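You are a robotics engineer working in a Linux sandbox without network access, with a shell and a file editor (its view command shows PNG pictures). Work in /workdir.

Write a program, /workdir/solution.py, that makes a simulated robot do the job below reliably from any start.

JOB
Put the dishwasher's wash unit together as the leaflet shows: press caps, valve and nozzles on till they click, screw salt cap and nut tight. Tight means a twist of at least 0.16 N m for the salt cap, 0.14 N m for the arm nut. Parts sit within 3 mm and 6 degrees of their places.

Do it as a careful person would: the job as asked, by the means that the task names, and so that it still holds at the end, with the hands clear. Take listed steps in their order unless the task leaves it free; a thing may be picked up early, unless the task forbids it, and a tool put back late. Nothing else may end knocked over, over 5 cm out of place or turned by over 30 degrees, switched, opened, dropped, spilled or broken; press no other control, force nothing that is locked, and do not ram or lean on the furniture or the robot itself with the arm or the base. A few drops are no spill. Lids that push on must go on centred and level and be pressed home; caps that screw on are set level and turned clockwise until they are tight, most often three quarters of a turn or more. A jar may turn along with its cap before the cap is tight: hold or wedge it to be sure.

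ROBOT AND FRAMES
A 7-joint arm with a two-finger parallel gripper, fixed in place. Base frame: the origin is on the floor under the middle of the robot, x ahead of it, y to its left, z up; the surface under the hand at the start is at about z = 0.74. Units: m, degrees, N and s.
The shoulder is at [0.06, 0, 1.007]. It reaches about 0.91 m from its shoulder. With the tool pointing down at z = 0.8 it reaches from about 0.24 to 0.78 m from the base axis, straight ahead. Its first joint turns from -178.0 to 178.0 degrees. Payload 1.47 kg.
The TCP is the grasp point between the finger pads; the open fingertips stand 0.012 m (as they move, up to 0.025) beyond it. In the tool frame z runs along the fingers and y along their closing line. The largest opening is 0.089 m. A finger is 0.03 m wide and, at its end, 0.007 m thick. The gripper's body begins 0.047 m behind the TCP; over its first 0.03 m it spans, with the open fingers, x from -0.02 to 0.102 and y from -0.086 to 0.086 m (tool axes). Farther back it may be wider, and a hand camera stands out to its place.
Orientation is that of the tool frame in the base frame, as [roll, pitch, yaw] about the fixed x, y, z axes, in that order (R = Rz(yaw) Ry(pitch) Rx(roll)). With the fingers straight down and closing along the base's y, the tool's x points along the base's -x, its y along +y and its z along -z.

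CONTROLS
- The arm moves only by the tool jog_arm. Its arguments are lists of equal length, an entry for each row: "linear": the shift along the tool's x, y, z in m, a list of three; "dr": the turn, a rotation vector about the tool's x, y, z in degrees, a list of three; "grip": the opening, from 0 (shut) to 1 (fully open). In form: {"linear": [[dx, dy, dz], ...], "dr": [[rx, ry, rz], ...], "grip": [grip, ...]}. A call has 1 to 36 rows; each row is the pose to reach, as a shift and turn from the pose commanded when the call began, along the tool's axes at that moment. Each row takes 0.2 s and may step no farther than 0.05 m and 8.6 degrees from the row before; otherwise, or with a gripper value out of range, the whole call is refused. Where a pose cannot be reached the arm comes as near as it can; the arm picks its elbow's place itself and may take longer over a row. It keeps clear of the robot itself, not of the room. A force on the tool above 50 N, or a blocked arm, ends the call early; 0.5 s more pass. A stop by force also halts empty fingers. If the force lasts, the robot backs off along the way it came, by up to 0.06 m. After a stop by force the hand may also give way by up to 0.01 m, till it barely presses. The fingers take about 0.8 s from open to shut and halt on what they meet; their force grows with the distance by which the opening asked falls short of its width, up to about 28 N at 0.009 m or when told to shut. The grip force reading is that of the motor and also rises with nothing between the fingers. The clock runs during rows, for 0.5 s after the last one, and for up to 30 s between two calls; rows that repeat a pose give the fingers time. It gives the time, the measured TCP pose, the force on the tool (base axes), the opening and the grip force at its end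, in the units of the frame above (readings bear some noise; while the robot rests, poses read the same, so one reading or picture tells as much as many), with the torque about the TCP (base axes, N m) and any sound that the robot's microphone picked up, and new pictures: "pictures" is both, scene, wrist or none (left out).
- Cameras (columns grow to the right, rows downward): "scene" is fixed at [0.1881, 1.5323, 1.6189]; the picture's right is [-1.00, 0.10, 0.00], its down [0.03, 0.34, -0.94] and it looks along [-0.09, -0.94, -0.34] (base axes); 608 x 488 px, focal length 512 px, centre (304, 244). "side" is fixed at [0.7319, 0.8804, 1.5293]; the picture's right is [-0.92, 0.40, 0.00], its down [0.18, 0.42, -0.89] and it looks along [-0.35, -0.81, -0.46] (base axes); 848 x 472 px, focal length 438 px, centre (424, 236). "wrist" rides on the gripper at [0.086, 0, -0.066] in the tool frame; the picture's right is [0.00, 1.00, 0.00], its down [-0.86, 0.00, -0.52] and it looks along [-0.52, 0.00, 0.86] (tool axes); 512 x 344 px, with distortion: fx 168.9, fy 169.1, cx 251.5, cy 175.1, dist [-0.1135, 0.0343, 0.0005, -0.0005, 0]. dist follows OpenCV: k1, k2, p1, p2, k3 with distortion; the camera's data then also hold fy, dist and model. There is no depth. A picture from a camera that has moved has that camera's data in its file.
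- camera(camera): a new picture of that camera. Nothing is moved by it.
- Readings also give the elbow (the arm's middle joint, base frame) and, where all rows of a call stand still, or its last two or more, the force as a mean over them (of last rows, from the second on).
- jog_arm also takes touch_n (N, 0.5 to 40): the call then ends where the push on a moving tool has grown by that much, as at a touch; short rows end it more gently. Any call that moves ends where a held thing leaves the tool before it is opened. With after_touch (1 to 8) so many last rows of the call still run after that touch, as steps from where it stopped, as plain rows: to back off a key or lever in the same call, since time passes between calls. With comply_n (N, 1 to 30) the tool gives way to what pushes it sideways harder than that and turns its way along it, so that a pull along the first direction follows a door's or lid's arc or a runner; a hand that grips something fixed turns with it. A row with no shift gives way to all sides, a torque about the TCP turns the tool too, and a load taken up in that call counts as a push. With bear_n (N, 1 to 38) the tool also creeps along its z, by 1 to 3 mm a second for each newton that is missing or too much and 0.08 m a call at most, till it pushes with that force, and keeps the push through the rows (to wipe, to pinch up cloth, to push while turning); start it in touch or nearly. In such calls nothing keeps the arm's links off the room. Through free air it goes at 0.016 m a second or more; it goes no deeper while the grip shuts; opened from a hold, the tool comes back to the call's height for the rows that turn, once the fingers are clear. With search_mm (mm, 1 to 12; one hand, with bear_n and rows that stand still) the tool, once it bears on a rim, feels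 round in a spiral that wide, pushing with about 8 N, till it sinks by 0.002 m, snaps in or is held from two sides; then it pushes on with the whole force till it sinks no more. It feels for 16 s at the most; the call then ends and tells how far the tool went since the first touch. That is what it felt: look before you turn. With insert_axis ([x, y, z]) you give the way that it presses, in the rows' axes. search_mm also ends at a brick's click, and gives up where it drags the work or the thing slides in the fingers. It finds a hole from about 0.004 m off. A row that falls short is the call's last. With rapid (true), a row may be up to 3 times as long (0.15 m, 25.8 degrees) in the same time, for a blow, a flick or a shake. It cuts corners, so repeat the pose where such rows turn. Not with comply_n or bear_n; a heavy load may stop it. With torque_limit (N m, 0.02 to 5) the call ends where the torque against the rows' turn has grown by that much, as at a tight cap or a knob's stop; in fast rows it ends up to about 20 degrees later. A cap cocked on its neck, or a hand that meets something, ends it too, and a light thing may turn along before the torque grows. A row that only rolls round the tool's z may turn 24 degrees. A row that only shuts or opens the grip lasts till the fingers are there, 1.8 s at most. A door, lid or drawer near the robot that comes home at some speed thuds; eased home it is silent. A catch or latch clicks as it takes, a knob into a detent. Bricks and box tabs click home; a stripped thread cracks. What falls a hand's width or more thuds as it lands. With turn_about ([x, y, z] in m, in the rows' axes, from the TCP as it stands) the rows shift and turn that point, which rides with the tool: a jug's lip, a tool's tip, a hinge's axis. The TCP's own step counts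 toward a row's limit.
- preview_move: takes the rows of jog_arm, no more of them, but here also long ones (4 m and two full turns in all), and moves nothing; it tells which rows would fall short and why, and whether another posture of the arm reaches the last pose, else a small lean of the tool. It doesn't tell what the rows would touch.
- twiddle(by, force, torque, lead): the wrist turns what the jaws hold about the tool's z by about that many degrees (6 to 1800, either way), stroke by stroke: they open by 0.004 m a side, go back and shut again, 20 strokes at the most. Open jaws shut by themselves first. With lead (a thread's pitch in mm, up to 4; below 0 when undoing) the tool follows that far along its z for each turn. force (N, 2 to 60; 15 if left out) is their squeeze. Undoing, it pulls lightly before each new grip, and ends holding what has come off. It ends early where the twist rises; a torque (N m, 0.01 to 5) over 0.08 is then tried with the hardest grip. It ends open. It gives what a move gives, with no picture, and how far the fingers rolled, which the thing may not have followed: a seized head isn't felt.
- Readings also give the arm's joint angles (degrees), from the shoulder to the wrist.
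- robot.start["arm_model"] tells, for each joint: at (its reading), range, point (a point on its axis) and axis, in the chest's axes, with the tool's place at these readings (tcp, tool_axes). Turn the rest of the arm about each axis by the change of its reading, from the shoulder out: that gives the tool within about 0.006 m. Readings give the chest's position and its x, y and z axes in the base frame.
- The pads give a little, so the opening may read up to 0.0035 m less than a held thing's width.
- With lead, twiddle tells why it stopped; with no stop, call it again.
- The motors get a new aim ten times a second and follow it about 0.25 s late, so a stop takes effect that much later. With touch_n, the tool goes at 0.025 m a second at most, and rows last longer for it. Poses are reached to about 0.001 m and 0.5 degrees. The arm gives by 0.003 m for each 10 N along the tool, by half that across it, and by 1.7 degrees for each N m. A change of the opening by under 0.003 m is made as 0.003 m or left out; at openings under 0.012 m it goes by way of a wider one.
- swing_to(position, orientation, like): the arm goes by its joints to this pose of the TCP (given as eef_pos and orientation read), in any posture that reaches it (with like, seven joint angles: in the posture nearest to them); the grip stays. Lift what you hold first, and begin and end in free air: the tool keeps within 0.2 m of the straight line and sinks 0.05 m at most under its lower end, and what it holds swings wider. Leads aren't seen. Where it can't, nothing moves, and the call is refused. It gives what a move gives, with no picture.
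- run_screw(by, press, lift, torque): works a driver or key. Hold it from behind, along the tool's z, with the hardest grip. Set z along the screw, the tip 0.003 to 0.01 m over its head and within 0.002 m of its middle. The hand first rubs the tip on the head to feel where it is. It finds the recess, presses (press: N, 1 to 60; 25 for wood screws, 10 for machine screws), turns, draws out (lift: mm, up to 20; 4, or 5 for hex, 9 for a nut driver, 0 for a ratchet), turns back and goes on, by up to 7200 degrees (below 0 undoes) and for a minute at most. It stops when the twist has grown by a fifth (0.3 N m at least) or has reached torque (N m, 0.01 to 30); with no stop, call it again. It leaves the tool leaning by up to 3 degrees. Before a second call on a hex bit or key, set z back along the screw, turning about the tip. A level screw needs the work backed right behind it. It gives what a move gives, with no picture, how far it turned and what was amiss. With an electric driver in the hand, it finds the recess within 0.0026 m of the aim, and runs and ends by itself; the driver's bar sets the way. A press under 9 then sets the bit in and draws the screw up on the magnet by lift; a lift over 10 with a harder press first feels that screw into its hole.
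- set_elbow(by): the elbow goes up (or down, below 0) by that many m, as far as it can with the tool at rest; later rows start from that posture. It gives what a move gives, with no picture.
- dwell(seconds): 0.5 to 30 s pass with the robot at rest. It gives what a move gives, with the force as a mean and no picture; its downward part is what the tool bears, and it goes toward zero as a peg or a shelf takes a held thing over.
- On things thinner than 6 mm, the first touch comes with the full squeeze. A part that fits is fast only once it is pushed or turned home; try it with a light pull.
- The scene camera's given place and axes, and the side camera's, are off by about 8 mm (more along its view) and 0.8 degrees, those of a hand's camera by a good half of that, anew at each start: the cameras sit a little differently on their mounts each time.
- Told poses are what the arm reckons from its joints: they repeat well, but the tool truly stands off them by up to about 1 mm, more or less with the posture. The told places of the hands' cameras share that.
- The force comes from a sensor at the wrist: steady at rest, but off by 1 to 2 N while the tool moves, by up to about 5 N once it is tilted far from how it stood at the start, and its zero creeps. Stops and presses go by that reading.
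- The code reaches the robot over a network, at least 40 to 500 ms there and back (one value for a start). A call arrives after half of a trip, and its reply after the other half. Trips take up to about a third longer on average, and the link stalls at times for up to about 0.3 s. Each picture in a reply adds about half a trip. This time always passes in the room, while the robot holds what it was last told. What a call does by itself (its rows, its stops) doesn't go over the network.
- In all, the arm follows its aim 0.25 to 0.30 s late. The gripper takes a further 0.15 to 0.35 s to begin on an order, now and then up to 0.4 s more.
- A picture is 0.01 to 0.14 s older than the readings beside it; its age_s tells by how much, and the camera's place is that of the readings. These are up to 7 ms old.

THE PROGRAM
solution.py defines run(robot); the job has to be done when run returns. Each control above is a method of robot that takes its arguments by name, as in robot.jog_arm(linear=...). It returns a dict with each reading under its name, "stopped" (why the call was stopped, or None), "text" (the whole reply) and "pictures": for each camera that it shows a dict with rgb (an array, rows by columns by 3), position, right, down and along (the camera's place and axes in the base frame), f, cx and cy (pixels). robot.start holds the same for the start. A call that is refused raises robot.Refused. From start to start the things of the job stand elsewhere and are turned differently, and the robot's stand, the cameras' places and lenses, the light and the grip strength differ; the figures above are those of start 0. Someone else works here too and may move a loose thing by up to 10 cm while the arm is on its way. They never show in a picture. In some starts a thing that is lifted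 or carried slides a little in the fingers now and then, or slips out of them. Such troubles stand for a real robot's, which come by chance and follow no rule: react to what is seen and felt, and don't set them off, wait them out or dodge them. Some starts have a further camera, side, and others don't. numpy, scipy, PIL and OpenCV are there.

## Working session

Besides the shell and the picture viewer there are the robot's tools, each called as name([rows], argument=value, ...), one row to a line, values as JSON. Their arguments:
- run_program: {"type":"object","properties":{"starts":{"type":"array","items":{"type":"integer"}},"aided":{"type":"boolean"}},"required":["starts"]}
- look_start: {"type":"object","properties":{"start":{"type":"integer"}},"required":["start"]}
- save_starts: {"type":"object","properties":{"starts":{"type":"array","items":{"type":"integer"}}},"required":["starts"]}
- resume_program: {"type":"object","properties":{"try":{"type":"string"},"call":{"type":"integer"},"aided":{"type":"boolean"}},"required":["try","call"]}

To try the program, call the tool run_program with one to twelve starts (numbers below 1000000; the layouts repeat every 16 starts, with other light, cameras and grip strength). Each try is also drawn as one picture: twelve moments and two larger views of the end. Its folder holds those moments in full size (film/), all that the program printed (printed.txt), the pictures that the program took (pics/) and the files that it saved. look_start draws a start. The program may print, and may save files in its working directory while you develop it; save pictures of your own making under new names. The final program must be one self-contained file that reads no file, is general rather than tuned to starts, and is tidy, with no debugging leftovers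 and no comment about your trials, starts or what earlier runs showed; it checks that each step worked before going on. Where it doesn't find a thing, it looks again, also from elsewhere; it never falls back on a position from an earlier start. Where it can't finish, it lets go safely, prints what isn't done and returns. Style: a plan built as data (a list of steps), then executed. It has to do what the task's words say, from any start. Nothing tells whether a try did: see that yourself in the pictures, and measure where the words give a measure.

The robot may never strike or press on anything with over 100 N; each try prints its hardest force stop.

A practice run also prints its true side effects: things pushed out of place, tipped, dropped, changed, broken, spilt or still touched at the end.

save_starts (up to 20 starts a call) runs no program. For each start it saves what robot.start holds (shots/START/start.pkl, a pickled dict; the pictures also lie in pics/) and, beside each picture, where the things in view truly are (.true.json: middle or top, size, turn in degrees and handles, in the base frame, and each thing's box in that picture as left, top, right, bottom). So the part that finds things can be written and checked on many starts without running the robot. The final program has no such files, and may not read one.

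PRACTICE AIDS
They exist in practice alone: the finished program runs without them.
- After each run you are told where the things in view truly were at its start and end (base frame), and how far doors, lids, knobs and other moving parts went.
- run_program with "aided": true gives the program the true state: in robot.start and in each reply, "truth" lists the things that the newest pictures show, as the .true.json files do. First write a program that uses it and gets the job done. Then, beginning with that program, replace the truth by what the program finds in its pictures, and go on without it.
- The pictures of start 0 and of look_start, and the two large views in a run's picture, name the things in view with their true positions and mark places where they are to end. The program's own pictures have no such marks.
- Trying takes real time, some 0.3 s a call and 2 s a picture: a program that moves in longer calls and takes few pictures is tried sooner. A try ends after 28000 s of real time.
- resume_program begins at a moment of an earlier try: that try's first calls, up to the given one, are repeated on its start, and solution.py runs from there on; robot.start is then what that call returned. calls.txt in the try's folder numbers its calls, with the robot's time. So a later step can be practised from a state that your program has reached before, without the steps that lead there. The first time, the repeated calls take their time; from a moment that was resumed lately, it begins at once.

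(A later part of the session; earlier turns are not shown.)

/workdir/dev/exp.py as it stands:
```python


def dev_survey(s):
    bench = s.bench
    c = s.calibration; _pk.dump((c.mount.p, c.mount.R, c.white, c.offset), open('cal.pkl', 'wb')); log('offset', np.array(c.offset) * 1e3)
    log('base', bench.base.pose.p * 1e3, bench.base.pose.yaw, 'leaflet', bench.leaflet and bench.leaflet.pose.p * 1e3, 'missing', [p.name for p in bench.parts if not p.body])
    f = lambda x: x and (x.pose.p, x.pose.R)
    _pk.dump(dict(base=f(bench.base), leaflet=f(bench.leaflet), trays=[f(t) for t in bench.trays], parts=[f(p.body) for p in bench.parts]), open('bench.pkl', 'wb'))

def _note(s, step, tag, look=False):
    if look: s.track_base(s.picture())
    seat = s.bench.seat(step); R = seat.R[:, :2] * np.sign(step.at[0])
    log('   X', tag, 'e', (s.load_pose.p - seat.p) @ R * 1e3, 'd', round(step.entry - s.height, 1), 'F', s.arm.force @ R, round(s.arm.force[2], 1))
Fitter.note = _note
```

```bash
cd /workdir && ls && wc -l src/* && cat build.sh && cat src/00_head* src/10_shapes*
```

```text
build.sh
dev
old
pics
runs
shots
show_true.py
solution.py
src
start0
  109 src/00_head.py
  246 src/10_shapes.py
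  375 src/20_vision.py
  205 src/30_arm.py
  157 src/40_bench.py
  241 src/50_looking.py
  190 src/60_handling.py
  385 src/70_fitting.py
 1908 total
#!/bin/bash
# build.sh dev  -> solution.py with recorder;  build.sh -> final (lines marked #dev stripped)
cd /workdir
(cat src/*.py; echo; echo "def log(*a): pass"; echo "def dev_survey(s): pass") > dev/sol.py
if [ "$1" = dev ]; then cat src/*.py dev/rec.py dev/exp.py > solution.py; else cat src/*.py | grep -v '#dev$' > solution.py; fi
"""Puts the dishwasher's wash unit together as its leaflet shows.

All things are found in the hand camera's pictures by fitting their known outlines. The camera's mount is
calibrated on the unit's base first. Then PLAN is worked through: each part is looked at, taken, checked in the
fingers, set on its seat by feel, pressed or screwed home, and checked in its place.

Lengths are metres and angles degrees, except in the tables of shapes and seats, which are in millimetres.
"""
import copy
import re
from dataclasses import dataclass, field, replace
from functools import cached_property

import cv2
import numpy as np
from scipy import ndimage
from scipy.optimize import linear_sum_assignment
from scipy.spatial.transform import Rotation

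MM = 0.001
UP = np.array([0.0, 0.0, 1.0])
TABLE_Z = 0.74
SHOULDER = np.array([0.06, 0.0, 1.007])
CAMERA = np.array([0.086, 0.0, -0.066])
FULL_OPENING = 0.0888


# ---------------------------------------------------------------------------------------------------- geometry

def unit(v):
    return v / (np.linalg.norm(v, axis=-1, keepdims=True) + 1e-12)


def turn(axis, degrees):
    return Rotation.from_rotvec(np.asarray(axis, float) * degrees, degrees=True).as_matrix()


def wrap(degrees, period=360.0):
    return (degrees + period / 2) % period - period / 2


def heading(v):
    return np.degrees(np.arctan2(v[1], v[0]))


def level(degrees):
    """The level unit vector with this heading."""
    return turn(UP, degrees)[:, 0]


def azimuth(point):
    return heading(point - SHOULDER)


def at_height(point, z):
    return np.array([point[0], point[1], z])


def apart(a, b):
    """The level distance of two points."""
    return float(np.hypot(a[0] - b[0], a[1] - b[1]))


@dataclass(frozen=True, eq=False)
class Pose:
    p: np.ndarray
    R: np.ndarray = field(default_factory=lambda: np.eye(3))

    def __call__(self, points):
        return np.asarray(points) @ self.R.T + self.p

    def __matmul__(self, other):
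        return Pose(self(other.p), self.R @ other.R)

    def local(self, points):
        return (np.asarray(points) - self.p) @ self.R

    def inverse(self):
        return Pose(-self.p @ self.R, self.R.T)

    def moved(self, shift):
        return Pose(self.p + shift, self.R)

    def nudged(self, twist):
        """Shifted by twist[:3] and turned about its own origin by twist[3:] (radians), in the outer frame."""
        return Pose(self.p + twist[:3], Rotation.from_rotvec(twist[3:]).as_matrix() @ self.R)

    def turned(self, axis, degrees, about):
        R = turn(axis, degrees)
        return Pose(about + R @ (self.p - about), R @ self.R)

    @property
    def yaw(self):
        return heading(self.R[:, 0])

    @property
    def lean(self):
        """The angle between its z axis and the vertical."""
        return float(np.degrees(np.arccos(np.clip(self.R[2, 2], -1, 1))))


def standing(point, yaw=0.0):
    return Pose(np.asarray(point, float), turn(UP, yaw))


def fingertip(opening):
    """How far the fingertips stand beyond the TCP; the fingers swing on links."""
    return np.sqrt(0.0547 ** 2 - (0.035 - (FULL_OPENING - opening) / 2) ** 2) - 0.030


# ------------------------------------------------------------------------------------------------------ shapes

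def circle(r, z, x=0, y=0, outside=0):
    """An edge on an upward face; outside is +1 where it is brighter outside, -1 where darker, 0 where unknown."""
    a = np.linspace(0, 2 * np.pi, int(np.clip(2.5 * r, 16, 48)), endpoint=False)
    points = np.c_[x + r * np.cos(a), y + r * np.sin(a), z + 0 * a]
    return points * MM, np.c_[np.sin(a), -np.cos(a), 0 * a], np.full(len(a), outside)


def polygon(corners, z, outside=0, spacing=5, trim=2):
    """Straight edges on an upward face, the corners given clockwise."""
    points, tangents = [], []
    for a, b in zip(corners, corners[1:] + corners[:1]):
        a, b = np.array([*a, z], float), np.array([*b, z], float)
        length = np.linalg.norm(b - a)
        along = np.linspace(trim, length - trim, max(2, int(length / spacing)))
        points.append(a + along[:, None] * unit(b - a))
        tangents.append(np.tile(unit(b - a), (len(along), 1)))
    points = np.vstack(points)
    return points * MM, np.vstack(tangents), np.full(len(points), outside)


def rectangle(length, width, z, x=0, y=0, **style):
    a, b = length / 2, width / 2
    return polygon([(x - a, y + b), (x + a, y + b), (x + a, y - b), (x - a, y - b)], z, **style)


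def drum(r, z0, z1, x=0, y=0):
    return np.array([r, z0, z1, x, y]) * MM


def block(length, width, z0, z1, x=0, y=0):
    """A box as its middle and its half sizes."""
    return np.array([[x, y, (z0 + z1) / 2], [length / 2, width / 2, (z1 - z0) / 2]]) * MM


@dataclass(frozen=True, eq=False)
class Shape:
    """A thing in its own frame, z up from its foot.

    Drums and blocks are its solids. The edges on its upward faces, the rims and sides of the outlined drums and
    the sides of the rods show in pictures, and from close by the details too; so does its colour, at the points
    of face but not at those of ground."""
    drums: tuple = ()
    blocks: tuple = ()
    edges: tuple = ()
    details: tuple = ()
    outlined: tuple = ()
    rods: tuple = ()
    colour: str = "grey"
    face: np.ndarray = None
    ground: np.ndarray = None
    period: float = 0

    def outline(self, eye):
        """The points, tangents and brightness signs of the edges that show from the eye."""
        edges = self.edges + (self.details if np.linalg.norm(eye) < 0.18 else ())
        found = [[column[eye[2] > edge[0][:, 2]] for column in edge] for edge in edges]
        for r, z0, z1, x, y in self.outlined:
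            for z, outward in ((z1, 1), (z0, -1)):
                points, tangents, signs = circle(r / MM, z / MM, x / MM, y / MM)
                in_front = ((eye - points) * (points - [x, y, z])).sum(1) > 0
                shown = in_front | (outward * (eye[2] - z) > 0)
                found.append((points[shown], tangents[shown], signs[shown]))
        for r, z0, z1, x, y in self.outlined + self.rods:
            distance = apart(eye, (x, y))
            if distance > 1.5 * r:
                heights = np.linspace(z0, z1, int((z1 - z0) / 0.003) + 2)[1:-1, None]
                for side in (1, -1):
                    rim = r * level(heading(eye - [x, y, 0]) + side * np.degrees(np.arccos(r / distance)))
                    found.append((rim + [x, y, 0] + heights * UP, np.tile(UP, (len(heights), 1)),
                                  np.zeros(len(heights))))
        return [np.concatenate(column) for column in zip(*found)]

    def hides(self, eye, points, margin):
        """Which points lie behind its solids, these grown by the margin, as seen from the eye."""
        rays = points - eye + 1e-9
        spans = []
        for r, z0, z1, x, y in self.drums:
            a, b = (rays[:, :2] ** 2).sum(1), rays[:, :2] @ (eye[:2] - [x, y])
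            square = b * b - a * (apart(eye, (x, y)) ** 2 - (r + margin) ** 2)
            root = np.sqrt(np.maximum(square, 0))
            ends = (np.array([[z0 - margin], [z1 + margin]]) - eye[2]) / rays[:, 2]
            spans.append((np.maximum((-b - root) / a, ends.min(0)), np.minimum((-b + root) / a, ends.max(0))))
        for middle, half in self.blocks:
            ends = (np.array([middle - half - margin, middle + half + margin])[:, None] - eye) / rays
            spans.append((ends.min(0).max(1), ends.max(0).min(1)))
        hidden = np.zeros(len(points), bool)
        for enter, leave in spans:
            hidden |= (enter < leave) & (enter < 1) & (leave > 0)
        return hidden

    def distance(self, points):
        """How far the points are from its solids; below 0 inside."""
        nearest = np.full(points.shape[:-1], np.inf)
        outside = [np.stack([np.hypot(points[..., 0] - x, points[..., 1] - y) - r,
                             abs(points[..., 2] - (z0 + z1) / 2) - (z1 - z0) / 2], -1)
                   for r, z0, z1, x, y in self.drums]
        outside += [abs(points - middle) - half for middle, half in self.blocks]
        for d in outside:
            nearest = np.minimum(nearest, np.linalg.norm(np.maximum(d, 0), axis=-1) + np.minimum(d.max(-1), 0))
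        return nearest

    @cached_property
    def skin(self):
        """Points spread over the tops and sides of its solids."""
        points = []
        for r, z0, z1, x, y in self.drums:
            points += [circle(k * r / MM, z / MM, x / MM, y / MM)[0][::int(1 / k)]
                       for z in np.linspace(z0, z1, int((z1 - z0) / 0.01) + 2) for k in (1, 0.4)]
        for middle, half in self.blocks:
            spacing = 0.006 if np.median(half) < 0.1 else 0.012
            axes = [np.linspace(-h, h, int(2 * h / spacing) + 2) for h in half]
            grid = np.stack(np.meshgrid(*axes), -1).reshape(-1, 3)
            points.append(middle + grid[(abs(grid[:, :2]) == half[:2]).any(1) | (grid[:, 2] == half[2])])
        return np.vstack(points)


def round_shape(colour, r, height, hole=0, chamfer=0, under=(), rings=()):
    """A drum with a hole or spot in its top, perhaps chamfered, perhaps standing on a wider one."""
    walls = (drum(r, under[0][2] / MM if under else 0, height - chamfer), *under)
    crown = (drum(r - chamfer, height - chamfer, height),) if chamfer else ()
    mouth = (circle(hole, height, outside=1),) if hole else ()
    edges = rings + (mouth if hole > 2 else ())
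    details = (mouth if hole <= 2 else ()) + ((circle(r - chamfer, height),) if chamfer else ())
    face = np.vstack([circle(hole + k * (r - hole), height)[0] for k in (0.3, 0.5, 0.7)])
    ground = circle(walls[-1][0] / MM + 5, 0)[0]
    return Shape(drums=crown + walls, outlined=walls, edges=edges, details=details, colour=colour, face=face,
                 ground=ground)


def patch(xs, ys, z):
    return np.array([(x, y, z) for x in xs for y in ys]) * MM


DECK, BASE_SIZE = 40, (280, 190)
DRAIN, SOCKET, FLOAT_POST, SALT_NECK = (-94, 52), (-32, 60), (30, 60), (96, 52)
FILTER_WELL, RECESS, SPINDLE = (-88, -50), (72, -52), (0, 0)
WELLS = ((DRAIN, 20.5, 23.5, 10.2), (SOCKET, 8.3, 11.5, 8.1), (SALT_NECK, 16.9, 20.5, 13.2),
         (FILTER_WELL, 27.3, 30.5, 12.2))
SPIGOTS = (-109, -77, -45, 45, 77, 109)

BASE = Shape(
    blocks=(block(*BASE_SIZE, 0, DECK), block(16, 20, 12, 28, -94, 105), block(16, 20, 12, 28, 94, 105)),
    drums=(drum(5, DECK, DECK + 80), drum(4, DECK, DECK + 34, *FLOAT_POST), drum(3, DECK, DECK + 19, *DRAIN),
           *(drum(outer, DECK, DECK + rim, *at) for at, _, outer, rim in WELLS)),
    edges=(*(circle(inner, DECK + rim, *at, outside=1) for at, inner, _, rim in WELLS),
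           rectangle(88, 36, DECK + 0.2, *RECESS, outside=1),
           rectangle(266.5, 176.5, DECK + 0.4, outside=-1, trim=10)),
    rods=(drum(5, DECK + 10, DECK + 58),),
    face=patch(range(-120, 130, 10), (-12, 12, 22), DECK), period=360)
LEAFLET = Shape(blocks=(block(420, 297, -3, 0, 0, 148.5),), edges=(rectangle(420, 297, 0, 0, 148.5, spacing=10),),
                colour="paper", face=patch(range(-200, 210, 10), (4, 8), 0), period=360)
TRAY_FLOOR, TRAY_SIZE = 4, (308, 248)
TRAY = Shape(blocks=(*(block(308, 5, 0, 12, 0, y) for y in (-121.5, 121.5)),
                     *(block(5, 248, 0, 12, x, 0) for x in (-151.5, 151.5))),
             edges=(rectangle(308, 248, 12, spacing=8, trim=12),),
             colour="teal", face=patch(range(-140, 141, 20), (-110, -100, 100, 110), 12), period=180)
SIEVE = Shape(blocks=(block(100, 48, 0, 3), block(30, 11, 3, 22)), edges=(rectangle(100, 48, 3, spacing=3),),
              colour="mesh", face=patch((-42, -36, -30, -24, 24, 30, 36, 42), range(-16, 17, 4), 3),
              ground=rectangle(112, 60, 0)[0], period=180)
SPRAY_ARM = Shape(
    blocks=(block(240, 22, 0, 14), block(140, 28, 0, 14)),
    drums=(drum(18, 0, 14), *(drum(4, 14, 22, x) for x in SPIGOTS)),
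    edges=(circle(5.4, 14, outside=1), *(circle(3.8, 22, x, outside=-1) for x in SPIGOTS),
           polygon([(-120, 10.5), (0, 15.5), (120, 10.5), (120, -10.5), (0, -15.5), (-120, -10.5)], 14, trim=6)),
    rods=tuple(drum(4, 14, 22, x) for x in SPIGOTS),
    face=patch((-95, -90, -63, -58, -30, -20, 20, 30, 58, 63, 90, 95), (-6, 0, 6), 14),
    ground=rectangle(252, 48, 0, spacing=10)[0], period=180)


@dataclass(frozen=True, eq=False)
class Kind:
    """A kind of part: its shape, its top, how far below the top the fingers reach, and its width across y and x."""
    shape: Shape
    top: float
    hold: float
    widths: tuple


KINDS = {
    "salt strainer": Kind(round_shape("green", 16, 26, rings=(circle(13.3, 26, outside=1),)), 26, 10, (32,)),
    "float": Kind(round_shape("white", 13, 20, hole=4.1), 20, 15, (26,)),
    "drain rotor": Kind(round_shape("yellow", 7, 25, hole=2.9, under=(drum(18, 0, 2),)), 25, 11, (14,)),
    "salt cap": Kind(round_shape("black", 26, 31, chamfer=1.9), 31, 13, (51,)),
    "float cap": Kind(round_shape("green", 8, 15, chamfer=1.9), 15, 11, (16,)),
    "drain cover": Kind(round_shape("white", 28, 30.5), 31, 20, (56,)),
    "fine filter": Kind(round_shape("grey", 26.6, 32, hole=23.2), 32, 16, (53,)),
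    "check valve": Kind(round_shape("red", 8, 26, hole=3.3, chamfer=1.9), 26, 14, (16,)),
    "sump sieve": Kind(SIEVE, 22, 15, (11, 30)),
    "coarse filter": Kind(round_shape("blue", 7, 46, under=(drum(22.3, 0, 30),), rings=(circle(19.6, 30, outside=1),)),
                          46, 12, (14,)),
    "feed tower": Kind(round_shape("black", 15, 42, hole=5.9), 42, 16, (30,)),
    "bearing ring": Kind(round_shape("red", 13, 10, hole=5.9), 10, 8, (26,)),
    "spray arm": Kind(SPRAY_ARM, 14, 11, (36,)),
    "arm nut": Kind(round_shape("grey", 14, 18, chamfer=1.9), 18, 13, (28,)),
    "blue nozzle": Kind(round_shape("blue", 8, 18, hole=1.4, chamfer=1.9), 18, 13, (16,)),
    "orange nozzle": Kind(round_shape("orange", 8, 18, hole=1.4, chamfer=1.9), 18, 13, (16,)),
}


# -------------------------------------------------------------------------------------------------------- the plan

@dataclass(frozen=True, eq=False)
class Step:
    """What is done, with which part, and the part's place on the base or on the part named by on.

    The heights are those of its foot over the deck: it passes over what it is to cover, meets its guide at entry,
    comes to rest there under a light push, and ends at home. A screw has a pitch and is tight at the torque."""
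    action: str
    part: str = ""
    at: tuple = None
    on: str = ""
    over: float = 0
    entry: float = 0
    rest: float = 0
    home: float = 0
    pitch: float = 0
    torque: float = 0

    def __str__(self):
        return f"{self.action} the {self.part or 'wash unit'}"


PLAN = [
    Step("survey"),
    Step("lay", "salt strainer", SALT_NECK, entry=13.2),
    Step("lay", "float", FLOAT_POST, entry=33.7),
    Step("lay", "drain rotor", DRAIN, entry=19),
    Step("screw", "salt cap", SALT_NECK, over=26, entry=14, rest=6.9, home=1, pitch=4, torque=0.16),
    Step("press", "float cap", FLOAT_POST, entry=33.7, rest=27.2, home=25.9),
    Step("press", "drain cover", DRAIN, over=25, entry=11, rest=1.3),
    Step("lay", "fine filter", FILTER_WELL, entry=12.2),
    Step("press", "check valve", SOCKET, entry=8.4, rest=8.4),
    Step("lay", "sump sieve", RECESS, entry=5.2),
    Step("lay", "coarse filter", FILTER_WELL, entry=32, rest=2.6, home=2.6),
    Step("lay", "feed tower", SPINDLE, entry=80),
    Step("lay", "bearing ring", SPINDLE, entry=80, rest=42, home=42),
    Step("lay", "spray arm", SPINDLE, entry=80, rest=52, home=52),
    Step("screw", "arm nut", SPINDLE, entry=80, rest=76.5, home=69.1, pitch=1.25, torque=0.14),
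    *(Step("press", f"{colour} nozzle", (side * x, 0), on="spray arm", entry=74.2, rest=74.2, home=66)
      for colour, x in (("blue", 45), ("blue", 77), ("orange", 109)) for side in (-1, 1)),
    Step("align", "spray arm"),
    Step("inspect"),
]
```

```bash
cd /workdir && cat src/20_vision* src/30_arm*
```

```text
# ---------------------------------------------------------------------------------------------------- pictures

@dataclass(eq=False)
class Body:
    shape: Shape
    pose: Pose

    @property
    def skin(self):
        return self.pose(self.shape.skin)

    def gap_to(self, points):
        return self.shape.distance(self.pose.local(points)).min(initial=1.0)

    def overlaps(self, other):
        near = apart(self.pose.p, other.pose.p) < 0.4
        return near and min(self.gap_to(other.skin), other.gap_to(self.skin)) < -0.0015


def sample(image, uv, how=cv2.INTER_LINEAR):
    """The image's values at these pixels."""
    count = uv.size // 2
    grid = np.zeros((count // 256 + 1, 256, 2), np.float32)
    grid.reshape(-1, 2)[:count] = uv.reshape(-1, 2)
    values = cv2.remap(image, grid, None, how, borderMode=cv2.BORDER_REPLICATE)
    return values.reshape(-1, *image.shape[2:])[:count].reshape(uv.shape[:-1] + image.shape[2:])


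def ramp(value, zero, one):
    return np.clip((value - zero) / (one - zero), 0, 1)


HUES = {"blue": (-0.33, 0.47), "yellow": (0.15, -0.72), "orange": (0.52, -0.55), "red": (0.8, -0.08),
        "green": (-0.45, -0.42), "teal": (-0.25, -0.06), "wood": (0.19, -0.25)}
LIGHTNESS = {"white": (0.15, 0.45, 8, 9), "grey": (-0.6, -0.25, 0.45, 0.75), "black": (-9, -8, -0.35, 0.05),
             "paper": (-9, -8, 8, 9), "mesh": (-1.0, -0.6, 8, 9)}


def colour_likeness(image, free, colour):
    """Hues are told by log(R/G) and log(B/G); neutral tones by their lightness against the ground nearby."""
    logs = np.log(image + 8)
    chroma = logs[..., ::2] - logs[..., 1:2]
    strength = np.linalg.norm(chroma, axis=2)

    def hue(name):
        typical = np.array(HUES[name])
        agreement = chroma @ unit(typical) / (strength + 1e-6)
        return ramp(strength / np.linalg.norm(typical), 0.45, 0.75) * ramp(agreement, 0.88, 0.96)

    if colour in HUES:
        return hue(colour).astype(np.float32)
    ground = (np.maximum(hue("teal"), hue("wood")) + 0.01) * free + 1e-6
    light = ndimage.gaussian_filter((logs[..., 2] * ground)[::4, ::4], 6) / ndimage.gaussian_filter(ground[::4, ::4], 6)
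    lightness = logs.max(2) - cv2.resize(light, image.shape[1::-1])
    a, b, c, d = LIGHTNESS[colour]
    return (ramp(strength, 0.22, 0.12) * ramp(lightness, a, b) * ramp(lightness, d, c)).astype(np.float32)


@dataclass(frozen=True, eq=False)
class Calibration:
    """The camera's pose against its told one, the steady offset in the tool's told place, and the colour of white."""
    mount: Pose = Pose(np.zeros(3))
    offset: tuple = (0, 0, 0)
    white: tuple = (1, 1, 1)


class Picture:
    """A picture of the hand camera, with the tool's pose and the part of it that the hand leaves free."""

    def __init__(self, reply, calibration):
        shot = reply["pictures"]["wrist"]
        self.image = cv2.GaussianBlur(shot["rgb"].astype(np.float32), (0, 0), 0.6)
        self.told = Pose(np.array(shot["position"]), np.column_stack([shot["right"], shot["down"], shot["along"]]))
        self.focal = np.array([shot["f"], shot.get("fy", shot["f"])])
        self.centre = np.array([shot["cx"], shot["cy"]]) - 0.5
        self.distortion = shot.get("dist", np.zeros(5))
        self.tool = tool_pose(reply)
        self.opening = reply["grip_width"]
        self.adopt(calibration)

    def adopt(self, calibration):
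        self.camera = self.told.moved(calibration.offset) @ calibration.mount
        self.white = calibration.white
        self.maps = {}
        self.free = np.zeros(self.image.shape[:2], np.uint8)
        self.free[4:262, 4:-4] = 1
        tip, inner = fingertip(self.opening), self.opening / 2
        for side in (1, -1):
            finger = [(x, side * y, z) for x in (-0.017, 0.017)
                      for y, z in ((inner - 0.001, tip + 0.002), (inner + 0.010, tip + 0.002),
                                   (inner - 0.001, tip - 0.04), (inner + 0.018, tip - 0.04))]
            link = [(x, side * y, z) for x in (-0.02, 0.022)
                    for y, z in ((inner - 0.001, tip - 0.036), (inner + 0.034, tip - 0.036),
                                 (0.01, -0.047), (inner + 0.05, -0.047))]
            for corners in (finger, link):
                hull = cv2.convexHull(self.project(self.tool(corners)).astype(np.int32))
                cv2.fillConvexPoly(self.free, hull, 0)

    def project(self, points):
        local = self.camera.local(points)
        depth = np.maximum(local[..., 2], 1e-3)
        x, y = np.clip(local[..., 0] / depth, -4, 4), np.clip(local[..., 1] / depth, -4, 4)
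        k1, k2, p1, p2, k3 = self.distortion
        r2 = x * x + y * y
        gain = 1 + r2 * (k1 + r2 * (k2 + r2 * k3))
        bent = np.stack([x * gain + 2 * p1 * x * y + p2 * (r2 + 2 * x * x),
                         y * gain + p1 * (r2 + 2 * y * y) + 2 * p2 * x * y], -1)
        return self.centre + self.focal * bent

    def shows(self, points, blockers=(), margin=0.0015):
        """Which points are in the picture, and hidden neither by the hand nor by the blockers."""
        shown = sample(self.free, self.project(points), cv2.INTER_NEAREST) > 0
        for other in blockers:
            hidden = other.shape.hides(other.pose.local(self.camera.p), other.pose.local(points).reshape(-1, 3), margin)
            shown &= ~hidden.reshape(shown.shape)
        return shown

    def tinted(self):
        """The picture in its hues alone, in which black and white look the same."""
        twin, balanced = copy.copy(self), (self.image / self.white).astype(np.float32)
        twin.image = 2.5 * (balanced - balanced.mean(2, keepdims=True))
        return twin

    def colours(self, points):
        return sample(self.image, self.project(points))

    def likeness(self, colour):
        """For each pixel, 0 to 1: how well it agrees with the named colour."""
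        if colour not in self.maps:
            self.maps[colour] = colour_likeness(self.image / self.white, self.free, colour)
        return self.maps[colour]

    def outline(self, body, blockers=()):
        """The body's edges as they should show here: points, pixels, pixel normals and brightness signs."""
        eye = body.pose.local(self.camera.p)
        points, tangents, signs = body.shape.outline(eye)
        placed = body.pose(points)
        shown = self.shows(placed, blockers) & ~body.shape.hides(eye, points, -0.0003)
        placed, tangents = placed[shown], tangents[shown] @ body.pose.R.T
        pixels = self.project(placed)
        along = unit(self.project(placed + 1e-4 * tangents) - pixels)
        return placed, pixels, np.c_[along[:, 1], -along[:, 0]], signs[shown]

    def edge_offsets(self, pixels, normals, signs, reach):
        """How far along each normal the best edge lies (pixels), and how strong it is."""
        steps = np.arange(-reach - 1, reach + 1.01, 0.25)
        line = pixels[:, None] + steps[None, :, None] * normals[:, None]
        across = normals[:, None, ::-1] * [0.8, -0.8]
        profile = sum(sample(self.image, line + k * across, cv2.INTER_CUBIC) for k in (-1, 0, 1)) / 3
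        strength = edge_strength(profile[:, 4:] - profile[:, :-4], signs[:, None])
        steps = steps[2:-2]
        before, here, after = strength[:, :-2], strength[:, 1:-1], strength[:, 2:]
        peaks = np.where((here >= before) & (here > after), here, 0)
        best = (peaks * np.exp(-(steps[1:-1] / reach) ** 2)).argmax(1)
        rows = np.arange(len(best))
        a, b, c = before[rows, best], here[rows, best], after[rows, best]
        return steps[best + 1] + 0.125 * np.clip((a - c) / (a - 2 * b + c - 1e-6), -1, 1), peaks[rows, best]


def edge_strength(slope, signs):
    return np.where(signs == 0, np.sqrt((slope ** 2).mean(-1)), slope.mean(-1) * signs)


def tool_pose(reply):
    return Pose(np.array(reply["eef_pos"], float),
                Rotation.from_euler("xyz", reply["orientation"], degrees=True).as_matrix())


# ---------------------------------------------------------------------------------------------- fitting outlines

WEAKEST_EDGE = 3.0
EDGE_NOISE = 0.5
LOOSE, FIXED = 1.0, 1e-5


def edge_equations(picture, body, blockers, reach):
    """Weighted equations on the shift of the body's edge points: points, gradients, misses; and the counts."""
    points, pixels, normals, signs = picture.outline(body, blockers)
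    if len(points) == 0:
        return points, points, np.zeros(0), np.zeros(2)
    offsets, strength = picture.edge_offsets(pixels, normals, signs, reach)
    gradients = np.column_stack([((picture.project(points + 1e-5 * axis) - pixels) * normals).sum(1) / 1e-5
                                 for axis in np.eye(3)])
    trust = np.clip(strength / WEAKEST_EDGE - 0.7, 0, 1) / (1 + (offsets / (0.35 * reach)) ** 2)
    weight = np.sqrt(trust) / EDGE_NOISE
    matched = (strength > WEAKEST_EDGE) & (abs(offsets) < 0.9)
    return points, gradients * weight[:, None], offsets * weight, np.array([matched.sum(), len(points)])


def fit(body, pictures, spread, blockers=(), axes=np.eye(3), reaches=(4, 3, 2, 1.5, 1.5)):
    """Moves the body onto its edges. spread tells how far it may shift along the axes and turn about them.

    Returns the body, the share of its edge points that match, and their number."""
    start, twist = body.pose, np.zeros(6)
    both = np.kron(np.eye(2), axes)
    prior = both @ np.diag(1 / np.asarray(spread, float) ** 2) @ both.T
    counts = np.zeros(2)
    for reach in reaches:
        normal, right, counts = prior.copy(), -prior @ twist, np.zeros(2)
        for picture in pictures:
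            points, gradients, misses, count = edge_equations(picture, body, blockers, reach)
            rows = np.c_[gradients, np.cross(points - body.pose.p, gradients)]
            normal += rows.T @ rows
            right += rows.T @ misses
            counts += count
        twist += np.linalg.solve(normal, right)
        body = Body(body.shape, start.nudged(twist))
    return body, counts[0] / max(counts[1], 1), int(counts[1])


def likeliest(body, picture, poses, blockers=()):
    """The body at the one of these nearby poses at which most of its edges show."""
    points, _, normals, signs = picture.outline(body, blockers)
    if len(points) == 0:
        return body
    pixels = picture.project(np.array([pose(body.pose.local(points)) for pose in poses]))
    slope = sample(picture.image, pixels + normals / 2) - sample(picture.image, pixels - normals / 2)
    votes = np.sqrt(np.clip(edge_strength(slope, signs), 0, 10 * WEAKEST_EDGE)).sum(1)
    return Body(body.shape, poses[votes.argmax()])


def locate(body, picture, blockers, rise=0.0007):
    """Fits a body that stands within a few millimetres of its pose; returns it and the share of matching edges."""
    if body.shape.colour == "mesh" and body.pose.p[2] < TABLE_Z + 0.02:
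        picture = picture.tinted()
    steps = np.arange(-0.004, 0.0041, 0.0004)
    body = likeliest(body, picture, [body.pose.moved((x, y, 0)) for x in steps for y in steps], blockers)
    reaches = (4, 3, 2, 1.5, 1.5) if body.shape.period else (1.5, 1.5, 1.5)
    return fit(body, [picture], (0.01, 0.01, rise, FIXED, FIXED, 0.1), blockers, reaches=reaches)[:2]


def has_slid(load, first, picture):
    """Whether the body held in the tool's frame shows shifted between the first picture and this one."""
    region = np.zeros_like(first.free)
    cv2.fillConvexPoly(region, cv2.convexHull(first.project(first.tool(load.skin)).astype(np.int32)), 1)
    v, u = np.nonzero(cv2.dilate(region, np.ones((5, 1))) & cv2.erode(first.free, np.ones((7, 3))))
    before, now = (np.sqrt(abs(cv2.Sobel(np.log(p.image + 20), cv2.CV_32F, 0, 1)).sum(2)) for p in (first, picture))
    agreement = {shift: np.corrcoef(before[v, u], sample(now, np.c_[u, v + shift]))[0, 1]
                 for shift in np.arange(-9, 9.1, 0.25)}
    best = max(agreement, key=agreement.get)
    log('   slid', best, round(agreement[best], 2), round(agreement[0], 2))  #dev
    return abs(best) > 1.3 and agreement[best] > agreement[0] + 0.12


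def reading_offset(pictures):
    """The part of the gap between the told places of tool and camera that does not turn with the tool."""
    rows = [np.c_[picture.tool.R, np.eye(3)] for picture in pictures] + [np.c_[np.zeros((3, 3)), 0.3 * np.eye(3)]]
    gaps = [picture.tool.p - picture.told.p for picture in pictures] + [np.zeros(3)]
    return np.linalg.lstsq(np.vstack(rows), np.concatenate(gaps), rcond=None)[0][3:]


def calibrate(base, pictures, mount):
    """Fits the base's place on the table together with the camera's mount, from pictures at several wrist turns.

    The base's grey deck is the measure of white. Returns the base, the calibration and the share of matching edges."""
    offset = reading_offset(pictures)
    prior = np.diag(1 / np.array([LOOSE, LOOSE, 0.0003, FIXED, FIXED, LOOSE] + [0.01] * 3 + [0.02] * 3) ** 2)
    start, twist = base.pose, np.zeros(12)
    for reach in (9, 7, 5, 4, 3, 2, 2, 1.5, 1.5):
        normal, right, counts = prior.copy(), -prior @ twist, np.zeros(2)
        for picture in pictures:
            picture.adopt(Calibration(mount.nudged(twist[6:]), offset))
            points, gradients, misses, count = edge_equations(picture, base, (), reach)
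            axes = picture.told.R
            rows = np.c_[gradients, np.cross(points - base.pose.p, gradients),
                         -gradients @ axes, -np.cross(points - picture.camera.p, gradients) @ axes]
            normal += rows.T @ rows
            right += rows.T @ misses
            counts += count
        twist += np.linalg.solve(normal, right)
        base = Body(base.shape, start.nudged(twist[:6]))
    face = base.pose(base.shape.face)
    white = np.median(np.vstack([picture.colours(face)[picture.shows(face)] for picture in pictures]), axis=0)
    tool_z = pictures[0].told.R.T @ pictures[0].tool.R[:, 2]
    calibration = Calibration(mount.nudged(twist[6:]).moved((base.pose.p[2] - TABLE_Z) * tool_z), offset,
                              white / white.mean())
    for picture in pictures:
        picture.adopt(calibration)
    return standing(at_height(base.pose.p, TABLE_Z), base.pose.yaw), calibration, counts[0] / max(counts[1], 1)


# ------------------------------------------------------------------------------------------------ finding things

def templates(shape, rest, height, cell):
    """For each turn of the thing as it rests: kernels for its colour and for the run of its edges near this height."""
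    points, tangents, _ = shape.outline(rest.local(10 * UP))
    points, tangents = rest(points), tangents @ rest.R.T
    near = (abs(points[:, 2] - height) < 0.016) & (abs(tangents[:, 2]) < 0.9)
    points, tangents, face = points[near], tangents[near], rest(shape.face)
    runs = np.arctan2(tangents[:, 1], tangents[:, 0])
    size = np.linalg.norm(points[:, :2], axis=1).max()
    half = int(size / cell) + 3
    period = shape.period or 360 * (45 < rest.lean < 135)

    def kernel(at, values):
        cells = np.rint(at[:, :2] / cell).astype(int).clip(-half, half) + half
        grid = np.zeros((2 * half + 1,) * 2, np.float32)
        np.add.at(grid, (cells[:, 1], cells[:, 0]), values / len(at))
        return grid

    for yaw in np.arange(0, period, min(20, np.degrees(2.5 * cell / size))) if period else [0]:
        R, doubled = turn(UP, yaw), 2 * (runs + np.radians(yaw))
        yield yaw, [kernel(face @ R.T, 1), *(kernel(points @ R.T, w) for w in (1, np.cos(doubled), np.sin(doubled)))]


def candidates(shape, rest, pictures, middle, radius, floor, blockers, cell, count):
    """The likeliest poses of a thing that rests on this floor, from the pictures laid over one another at its top."""
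    height = float(np.median(rest(shape.face)[:, 2]))
    steps = np.arange(-radius, radius, cell)
    grid = np.stack([*np.meshgrid(middle[0] + steps, middle[1] + steps), np.full((len(steps),) * 2, floor + height)], -1)
    colour, along, aslant, total = np.zeros((4, *grid.shape[:2]), np.float32)
    for picture in pictures:
        rays = grid - picture.camera.p
        weight = (rays[..., 2] / (rays ** 2).sum(-1)) ** 2 * (np.hypot(rays[..., 0], rays[..., 1]) < -1.7 * rays[..., 2])
        weight[weight > 0] *= picture.shows(grid[weight > 0], blockers)
        pixels = picture.project(grid)
        view = cv2.GaussianBlur(np.log(sample(picture.image, pixels) + 20), (0, 0), 0.7)
        gx, gy = (cv2.Sobel(view, cv2.CV_32F, *order, scale=1 / 8) for order in ((1, 0), (0, 1)))
        energy = (gx ** 2 + gy ** 2).mean(2) + 0.02 ** 2
        colour += weight * sample(picture.likeness(shape.colour), pixels)
        along += weight * (gy ** 2 - gx ** 2).mean(2) / energy
        aslant += weight * -2 * (gx * gy).mean(2) / energy
        total += weight
    seen = (total > 0).astype(np.float32)
    colour, along, aslant = (layer / (total + 1e-6) for layer in (colour, along, aslant))
    best, best_yaw = np.zeros((2, *seen.shape))
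    for yaw, (face, edge, cosine, sine) in templates(shape, rest, height, cell):
        edges = cv2.filter2D(along, -1, cosine) + cv2.filter2D(aslant, -1, sine)
        score = np.maximum(edges, 0) * cv2.filter2D(colour, -1, face) / np.maximum(cv2.filter2D(seen, -1, edge), 0.6)
        best_yaw[score > best] = yaw
        best = np.maximum(best, score)
    peaks = np.argwhere((best == ndimage.maximum_filter(best, 9)) & (best > 0.04))
    peaks = sorted(map(tuple, peaks), key=lambda at: -best[at])[:count]
    return [standing(at_height(grid[at], floor), best_yaw[at]) @ rest for at in peaks]


def colour_share(body, pictures, blockers=(), points=None):
    """How much of the body's colour shows at its face, or at other points of its frame."""
    points = body.pose(body.shape.face if points is None else points)
    values = [sample(p.likeness(body.shape.colour), p.project(points))[p.shows(points, blockers)] for p in pictures]
    values = np.concatenate(values)
    return float(values.mean()) if len(values) else 0.0


def best_views(body, pictures, blockers, count=4):
    """The pictures that show the body best."""
    face = body.pose(body.shape.face)

    def worth(picture):
        ray = face.mean(0) - picture.camera.p
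        return picture.shows(face, blockers).mean() * (ray[2] / (ray @ ray)) ** 2

    ranked = sorted(pictures, key=worth, reverse=True)
    return [p for p in ranked[:count] if worth(p) >= 0.2 * worth(ranked[0])]


def judge(body, pictures, spread, blockers):
    """Fits the body; returns it and a score from 0 to 1 for how well its edges and its colour agree."""
    pictures = best_views(body, pictures, blockers)
    body, edges, count = fit(body, pictures, spread, blockers)
    score = edges * colour_share(body, pictures, blockers) ** 0.5 * min(1, count / 20)
    if body.shape.ground is not None and body.pose.p[2] < TABLE_Z + 0.02:
        score *= 1 - 0.6 * colour_share(body, pictures, [body, *blockers], body.shape.ground) ** 2
    return body, score


def search(shape, pictures, middle, radius, blockers=(), rest=Pose(np.zeros(3)), floor=TABLE_Z + 0.002, cell=0.0015,
           count=4):
    """The places where a thing of this shape may be, as (score, body), the best first."""
    spread = [0.01, 0.01, 0.002, FIXED, FIXED, 0.1]
    found = [judge(Body(shape, pose), pictures, spread, blockers)[::-1]
             for pose in candidates(shape, rest, pictures, middle, radius, floor, blockers, cell, count)]
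    return sorted(found, key=lambda entry: -entry[0])



# ------------------------------------------------------------------------------------------------------- the arm

class Trouble(Exception):
    """A step did not go as it should; it may be tried again."""


def tool_axes(facing, tilt=0.0):
    """The fingers point down and lean by the tilt toward the camera's side, which has the heading facing."""
    return turn(UP, facing) @ np.diag([1.0, -1.0, -1.0]) @ turn([0, 1, 0], tilt)


def facing_of(pose):
    return heading(pose.R[:, 1]) + 90


def wrist_turn(pose):
    return wrap(facing_of(pose) - azimuth(pose.p))


def overreach(pose):
    """How much too far the wrist joint would be from the shoulder."""
    axis = pose.R[:, 2]
    wrist = pose.p - 0.247 * axis - SHOULDER
    along = wrist @ axis
    return np.hypot(along, np.linalg.norm(wrist - along * axis) - 0.076) - 0.640


def within_reach(pose):
    return overreach(pose) <= 0 and apart(pose.p, SHOULDER) > 0.22 and abs(wrist_turn(pose)) <= 152


def drawn_in(pose):
    """The pose, moved toward the robot as far as the arm's reach demands."""
    for _ in range(8):
        pose = pose.moved(-max(overreach(pose), 0) * level(azimuth(pose.p)))
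    return pose


def give(point):
    """How far the aim has to lead the tool for each newton of downward push; the arm yields upward and outward."""
    return -0.00053 * UP - 0.0002 * level(azimuth(point))


def arc(start, goal):
    """Poses on a way round the robot that never takes the wrist through its end stop."""
    def numbers(pose):
        lean = Rotation.from_matrix(tool_axes(facing_of(pose)).T @ pose.R).as_rotvec()
        return np.array([wrap(azimuth(pose.p) - azimuth(start.p)), apart(pose.p, SHOULDER), pose.p[2],
                         wrist_turn(pose), *lean])

    first, last = numbers(start), numbers(goal)
    swing, _, _, roll, *lean = last - first
    spin = np.hypot(swing + roll, np.degrees(np.linalg.norm(lean)))
    count = int(max(np.linalg.norm(goal.p - start.p) / 0.038, spin / 8.2, abs(roll) / 10)) + 1
    poses = []
    for swing, radius, z, roll, *lean in np.linspace(first, last, count + 1)[1:]:
        bearing = azimuth(start.p) + swing
        poses.append(Pose(at_height(SHOULDER + radius * level(bearing), z),
                          tool_axes(bearing + roll) @ Rotation.from_rotvec(lean).as_matrix()))
    return poses


def twist_between(a, b):
    """The shift (m) and the turn (degrees) from pose a to pose b, in a's axes."""
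    return a.local(b.p), Rotation.from_matrix(a.R.T @ b.R).as_rotvec(degrees=True)


def steps_between(a, b, stride, spin_stride):
    shift, spin = twist_between(a, b)
    return int(np.ceil(max(np.linalg.norm(shift) / stride, np.linalg.norm(spin) / spin_stride, 1e-6)))


def line(start, goal, stride=0.02, spin_stride=8.0):
    """Poses on the straight way from start to goal."""
    shift, spin = twist_between(start, goal)
    count = steps_between(start, goal, stride, spin_stride)
    return [start @ Pose(k * shift, turn(spin, k)) for k in np.arange(1, count + 1) / count]


def upward(pose, height, stride=0.015):
    """Poses on the way straight up, as far as the arm's reach allows."""
    return [drawn_in(pose) for pose in line(pose, pose.moved(height * UP), stride)]


def hand_shape(*openings):
    """The fingers at these openings, their links, the gripper's body with its camera, and the wrist; tool frame."""
    fingers = []
    for opening in set(openings):
        tip, inner = fingertip(opening) / MM, opening / 2 / MM
        fingers += [block(width, thickness, z0, z1, 0, side * (inner + thickness / 2)) for side in (1, -1)
                    for width, thickness, z0, z1 in ((30, 8, tip - 16, tip), (30, 14, tip - 36, tip - 16),
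                                                     (42, 34, -47, tip - 36))]
    return Shape(blocks=(*fingers, block(126, 176, -77, -45, 41), block(180, 180, -130, -77, 28),
                         block(140, 140, -330, -130)))


class Arm:
    """The robot's controls in terms of poses in the base frame."""

    def __init__(self, robot):
        self.robot = robot
        self.reply = robot.start
        self.grip = 1.0
        self.clicks = 0
        self.aim = self.pose
        self.settle()

    @property
    def pose(self):
        return tool_pose(self.reply)

    @property
    def opening(self):
        return self.reply["grip_width"]

    @property
    def force(self):
        return np.array(self.reply.get("mean force", self.reply["wrist_force"])) - self.unloaded[0]

    @property
    def twist(self):
        """The torque that resists a clockwise turn."""
        return self.reply["wrist_torque"][2] - self.unloaded[1]

    @property
    def contorted(self):
        """Whether the elbow has wandered far to one side."""
        return abs(self.reply["joint angles"][2]) > 70

    def settle(self):
        """At rest in free air: brings the aim to the measured pose, but for the joints' play, and zeroes the loads."""
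        shift, spin = twist_between(self.pose, self.aim)
        self.aim = self.pose @ Pose(np.clip(0.4 * shift, -0.0003, 0.0003), turn(np.clip(0.4 * spin, -0.1, 0.1), 1))
        self.unloaded = (np.array(self.reply.get("mean force", self.reply["wrist_force"]), float),
                         self.reply["wrist_torque"][2])

    def order(self, control, **arguments):
        try:
            self.reply = control(**arguments)
        except self.robot.Refused as refusal:
            raise Trouble(f"the robot refused a move ({refusal})")
        self.clicks += bool(re.search(r"heard:.*(snap|click)", self.reply["text"]))

    def follow(self, poses, opening=None, **options):
        """Goes through the poses, a row each; returns why it was stopped, or None."""
        if opening is not None:
            self.grip = float(np.clip(opening / FULL_OPENING, 0, 1))
        poses = [pose for a, b in zip([self.aim, *poses], poses) for pose in line(a, b, 0.048, 8.5)]
        for first in range(0, len(poses), 36):
            rows = poses[first:first + 36]
            shifts, spins = zip(*(twist_between(self.aim, pose) for pose in rows))
            self.order(self.robot.jog_arm, linear=np.array(shifts).tolist(), dr=np.array(spins).tolist(),
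                       grip=[self.grip] * len(rows), **options)
            stop = self.reply["stopped"]
            self.aim = self.aim_after(stop, [self.aim, *rows]) if stop else rows[-1]
            if stop and "left the tool" in stop:
                raise Trouble("the part slipped out of the fingers")
            if stop:
                return stop

    def aim_after(self, stop, rows):
        """A touch leaves the commanded pose on the line of its row; other stops leave it at the measured pose."""
        row = re.search(r"row (\d+).*on the row's line", stop)
        if not row:
            return self.pose
        a, b = rows[int(row[1]) - 1], rows[int(row[1])]
        way = unit(b.p - a.p)
        return Pose(a.p + way * ((self.pose.p - a.p) @ way), self.pose.R)

    def move(self, poses, opening=None, exact=True):
        """Goes through the poses in free air and comes to rest."""
        stop = self.follow(poses + poses[-1:], opening)
        shift, spin = twist_between(self.aim, self.pose)
        self.settle()
        if stop or exact and (np.linalg.norm(shift) > 0.007 or np.linalg.norm(spin) > 2.5):
            raise Trouble(f"the arm did not get there ({stop or 'it fell short'})")

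    def touch(self, goal, stride, force=3):
        """Goes straight toward the goal; tells whether something was met on the way."""
        return bool(self.follow(line(self.aim, goal, stride), touch_n=force))

    def bear(self, push):
        """Bears down with about this force, and eases what pushes sideways."""
        goal = self.aim.moved((push - self.force[2]) * give(self.aim.p) + 0.00015 * self.force * (1, 1, 0))
        return self.follow(line(self.aim, goal, 0.002) + [goal] * 2)

    def set_opening(self, opening):
        self.follow([self.aim], opening)

    def retreat(self):
        """Rises high over the table and swings to the plain posture: elbow up, wrist in the middle of its range."""
        self.follow(upward(self.aim, 1.12 - self.aim.p[2], 0.035))
        bearing = float(np.clip(azimuth(self.pose.p), -150, 150))
        position = at_height(SHOULDER + 0.4 * level(bearing), 1.12)
        orientation = Rotation.from_matrix(tool_axes(bearing)).as_euler("xyz", degrees=True)
        self.order(self.robot.swing_to, position=position.tolist(), orientation=orientation.tolist(),
                   like=[bearing, 0, 0, 100, 0, 80, 0])
        self.aim = self.pose
        self.settle()

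    def shoot(self):
        """The latest readings with a new picture of the hand camera."""
        return {**self.reply, "pictures": self.robot.camera(camera="wrist")["pictures"]}
```

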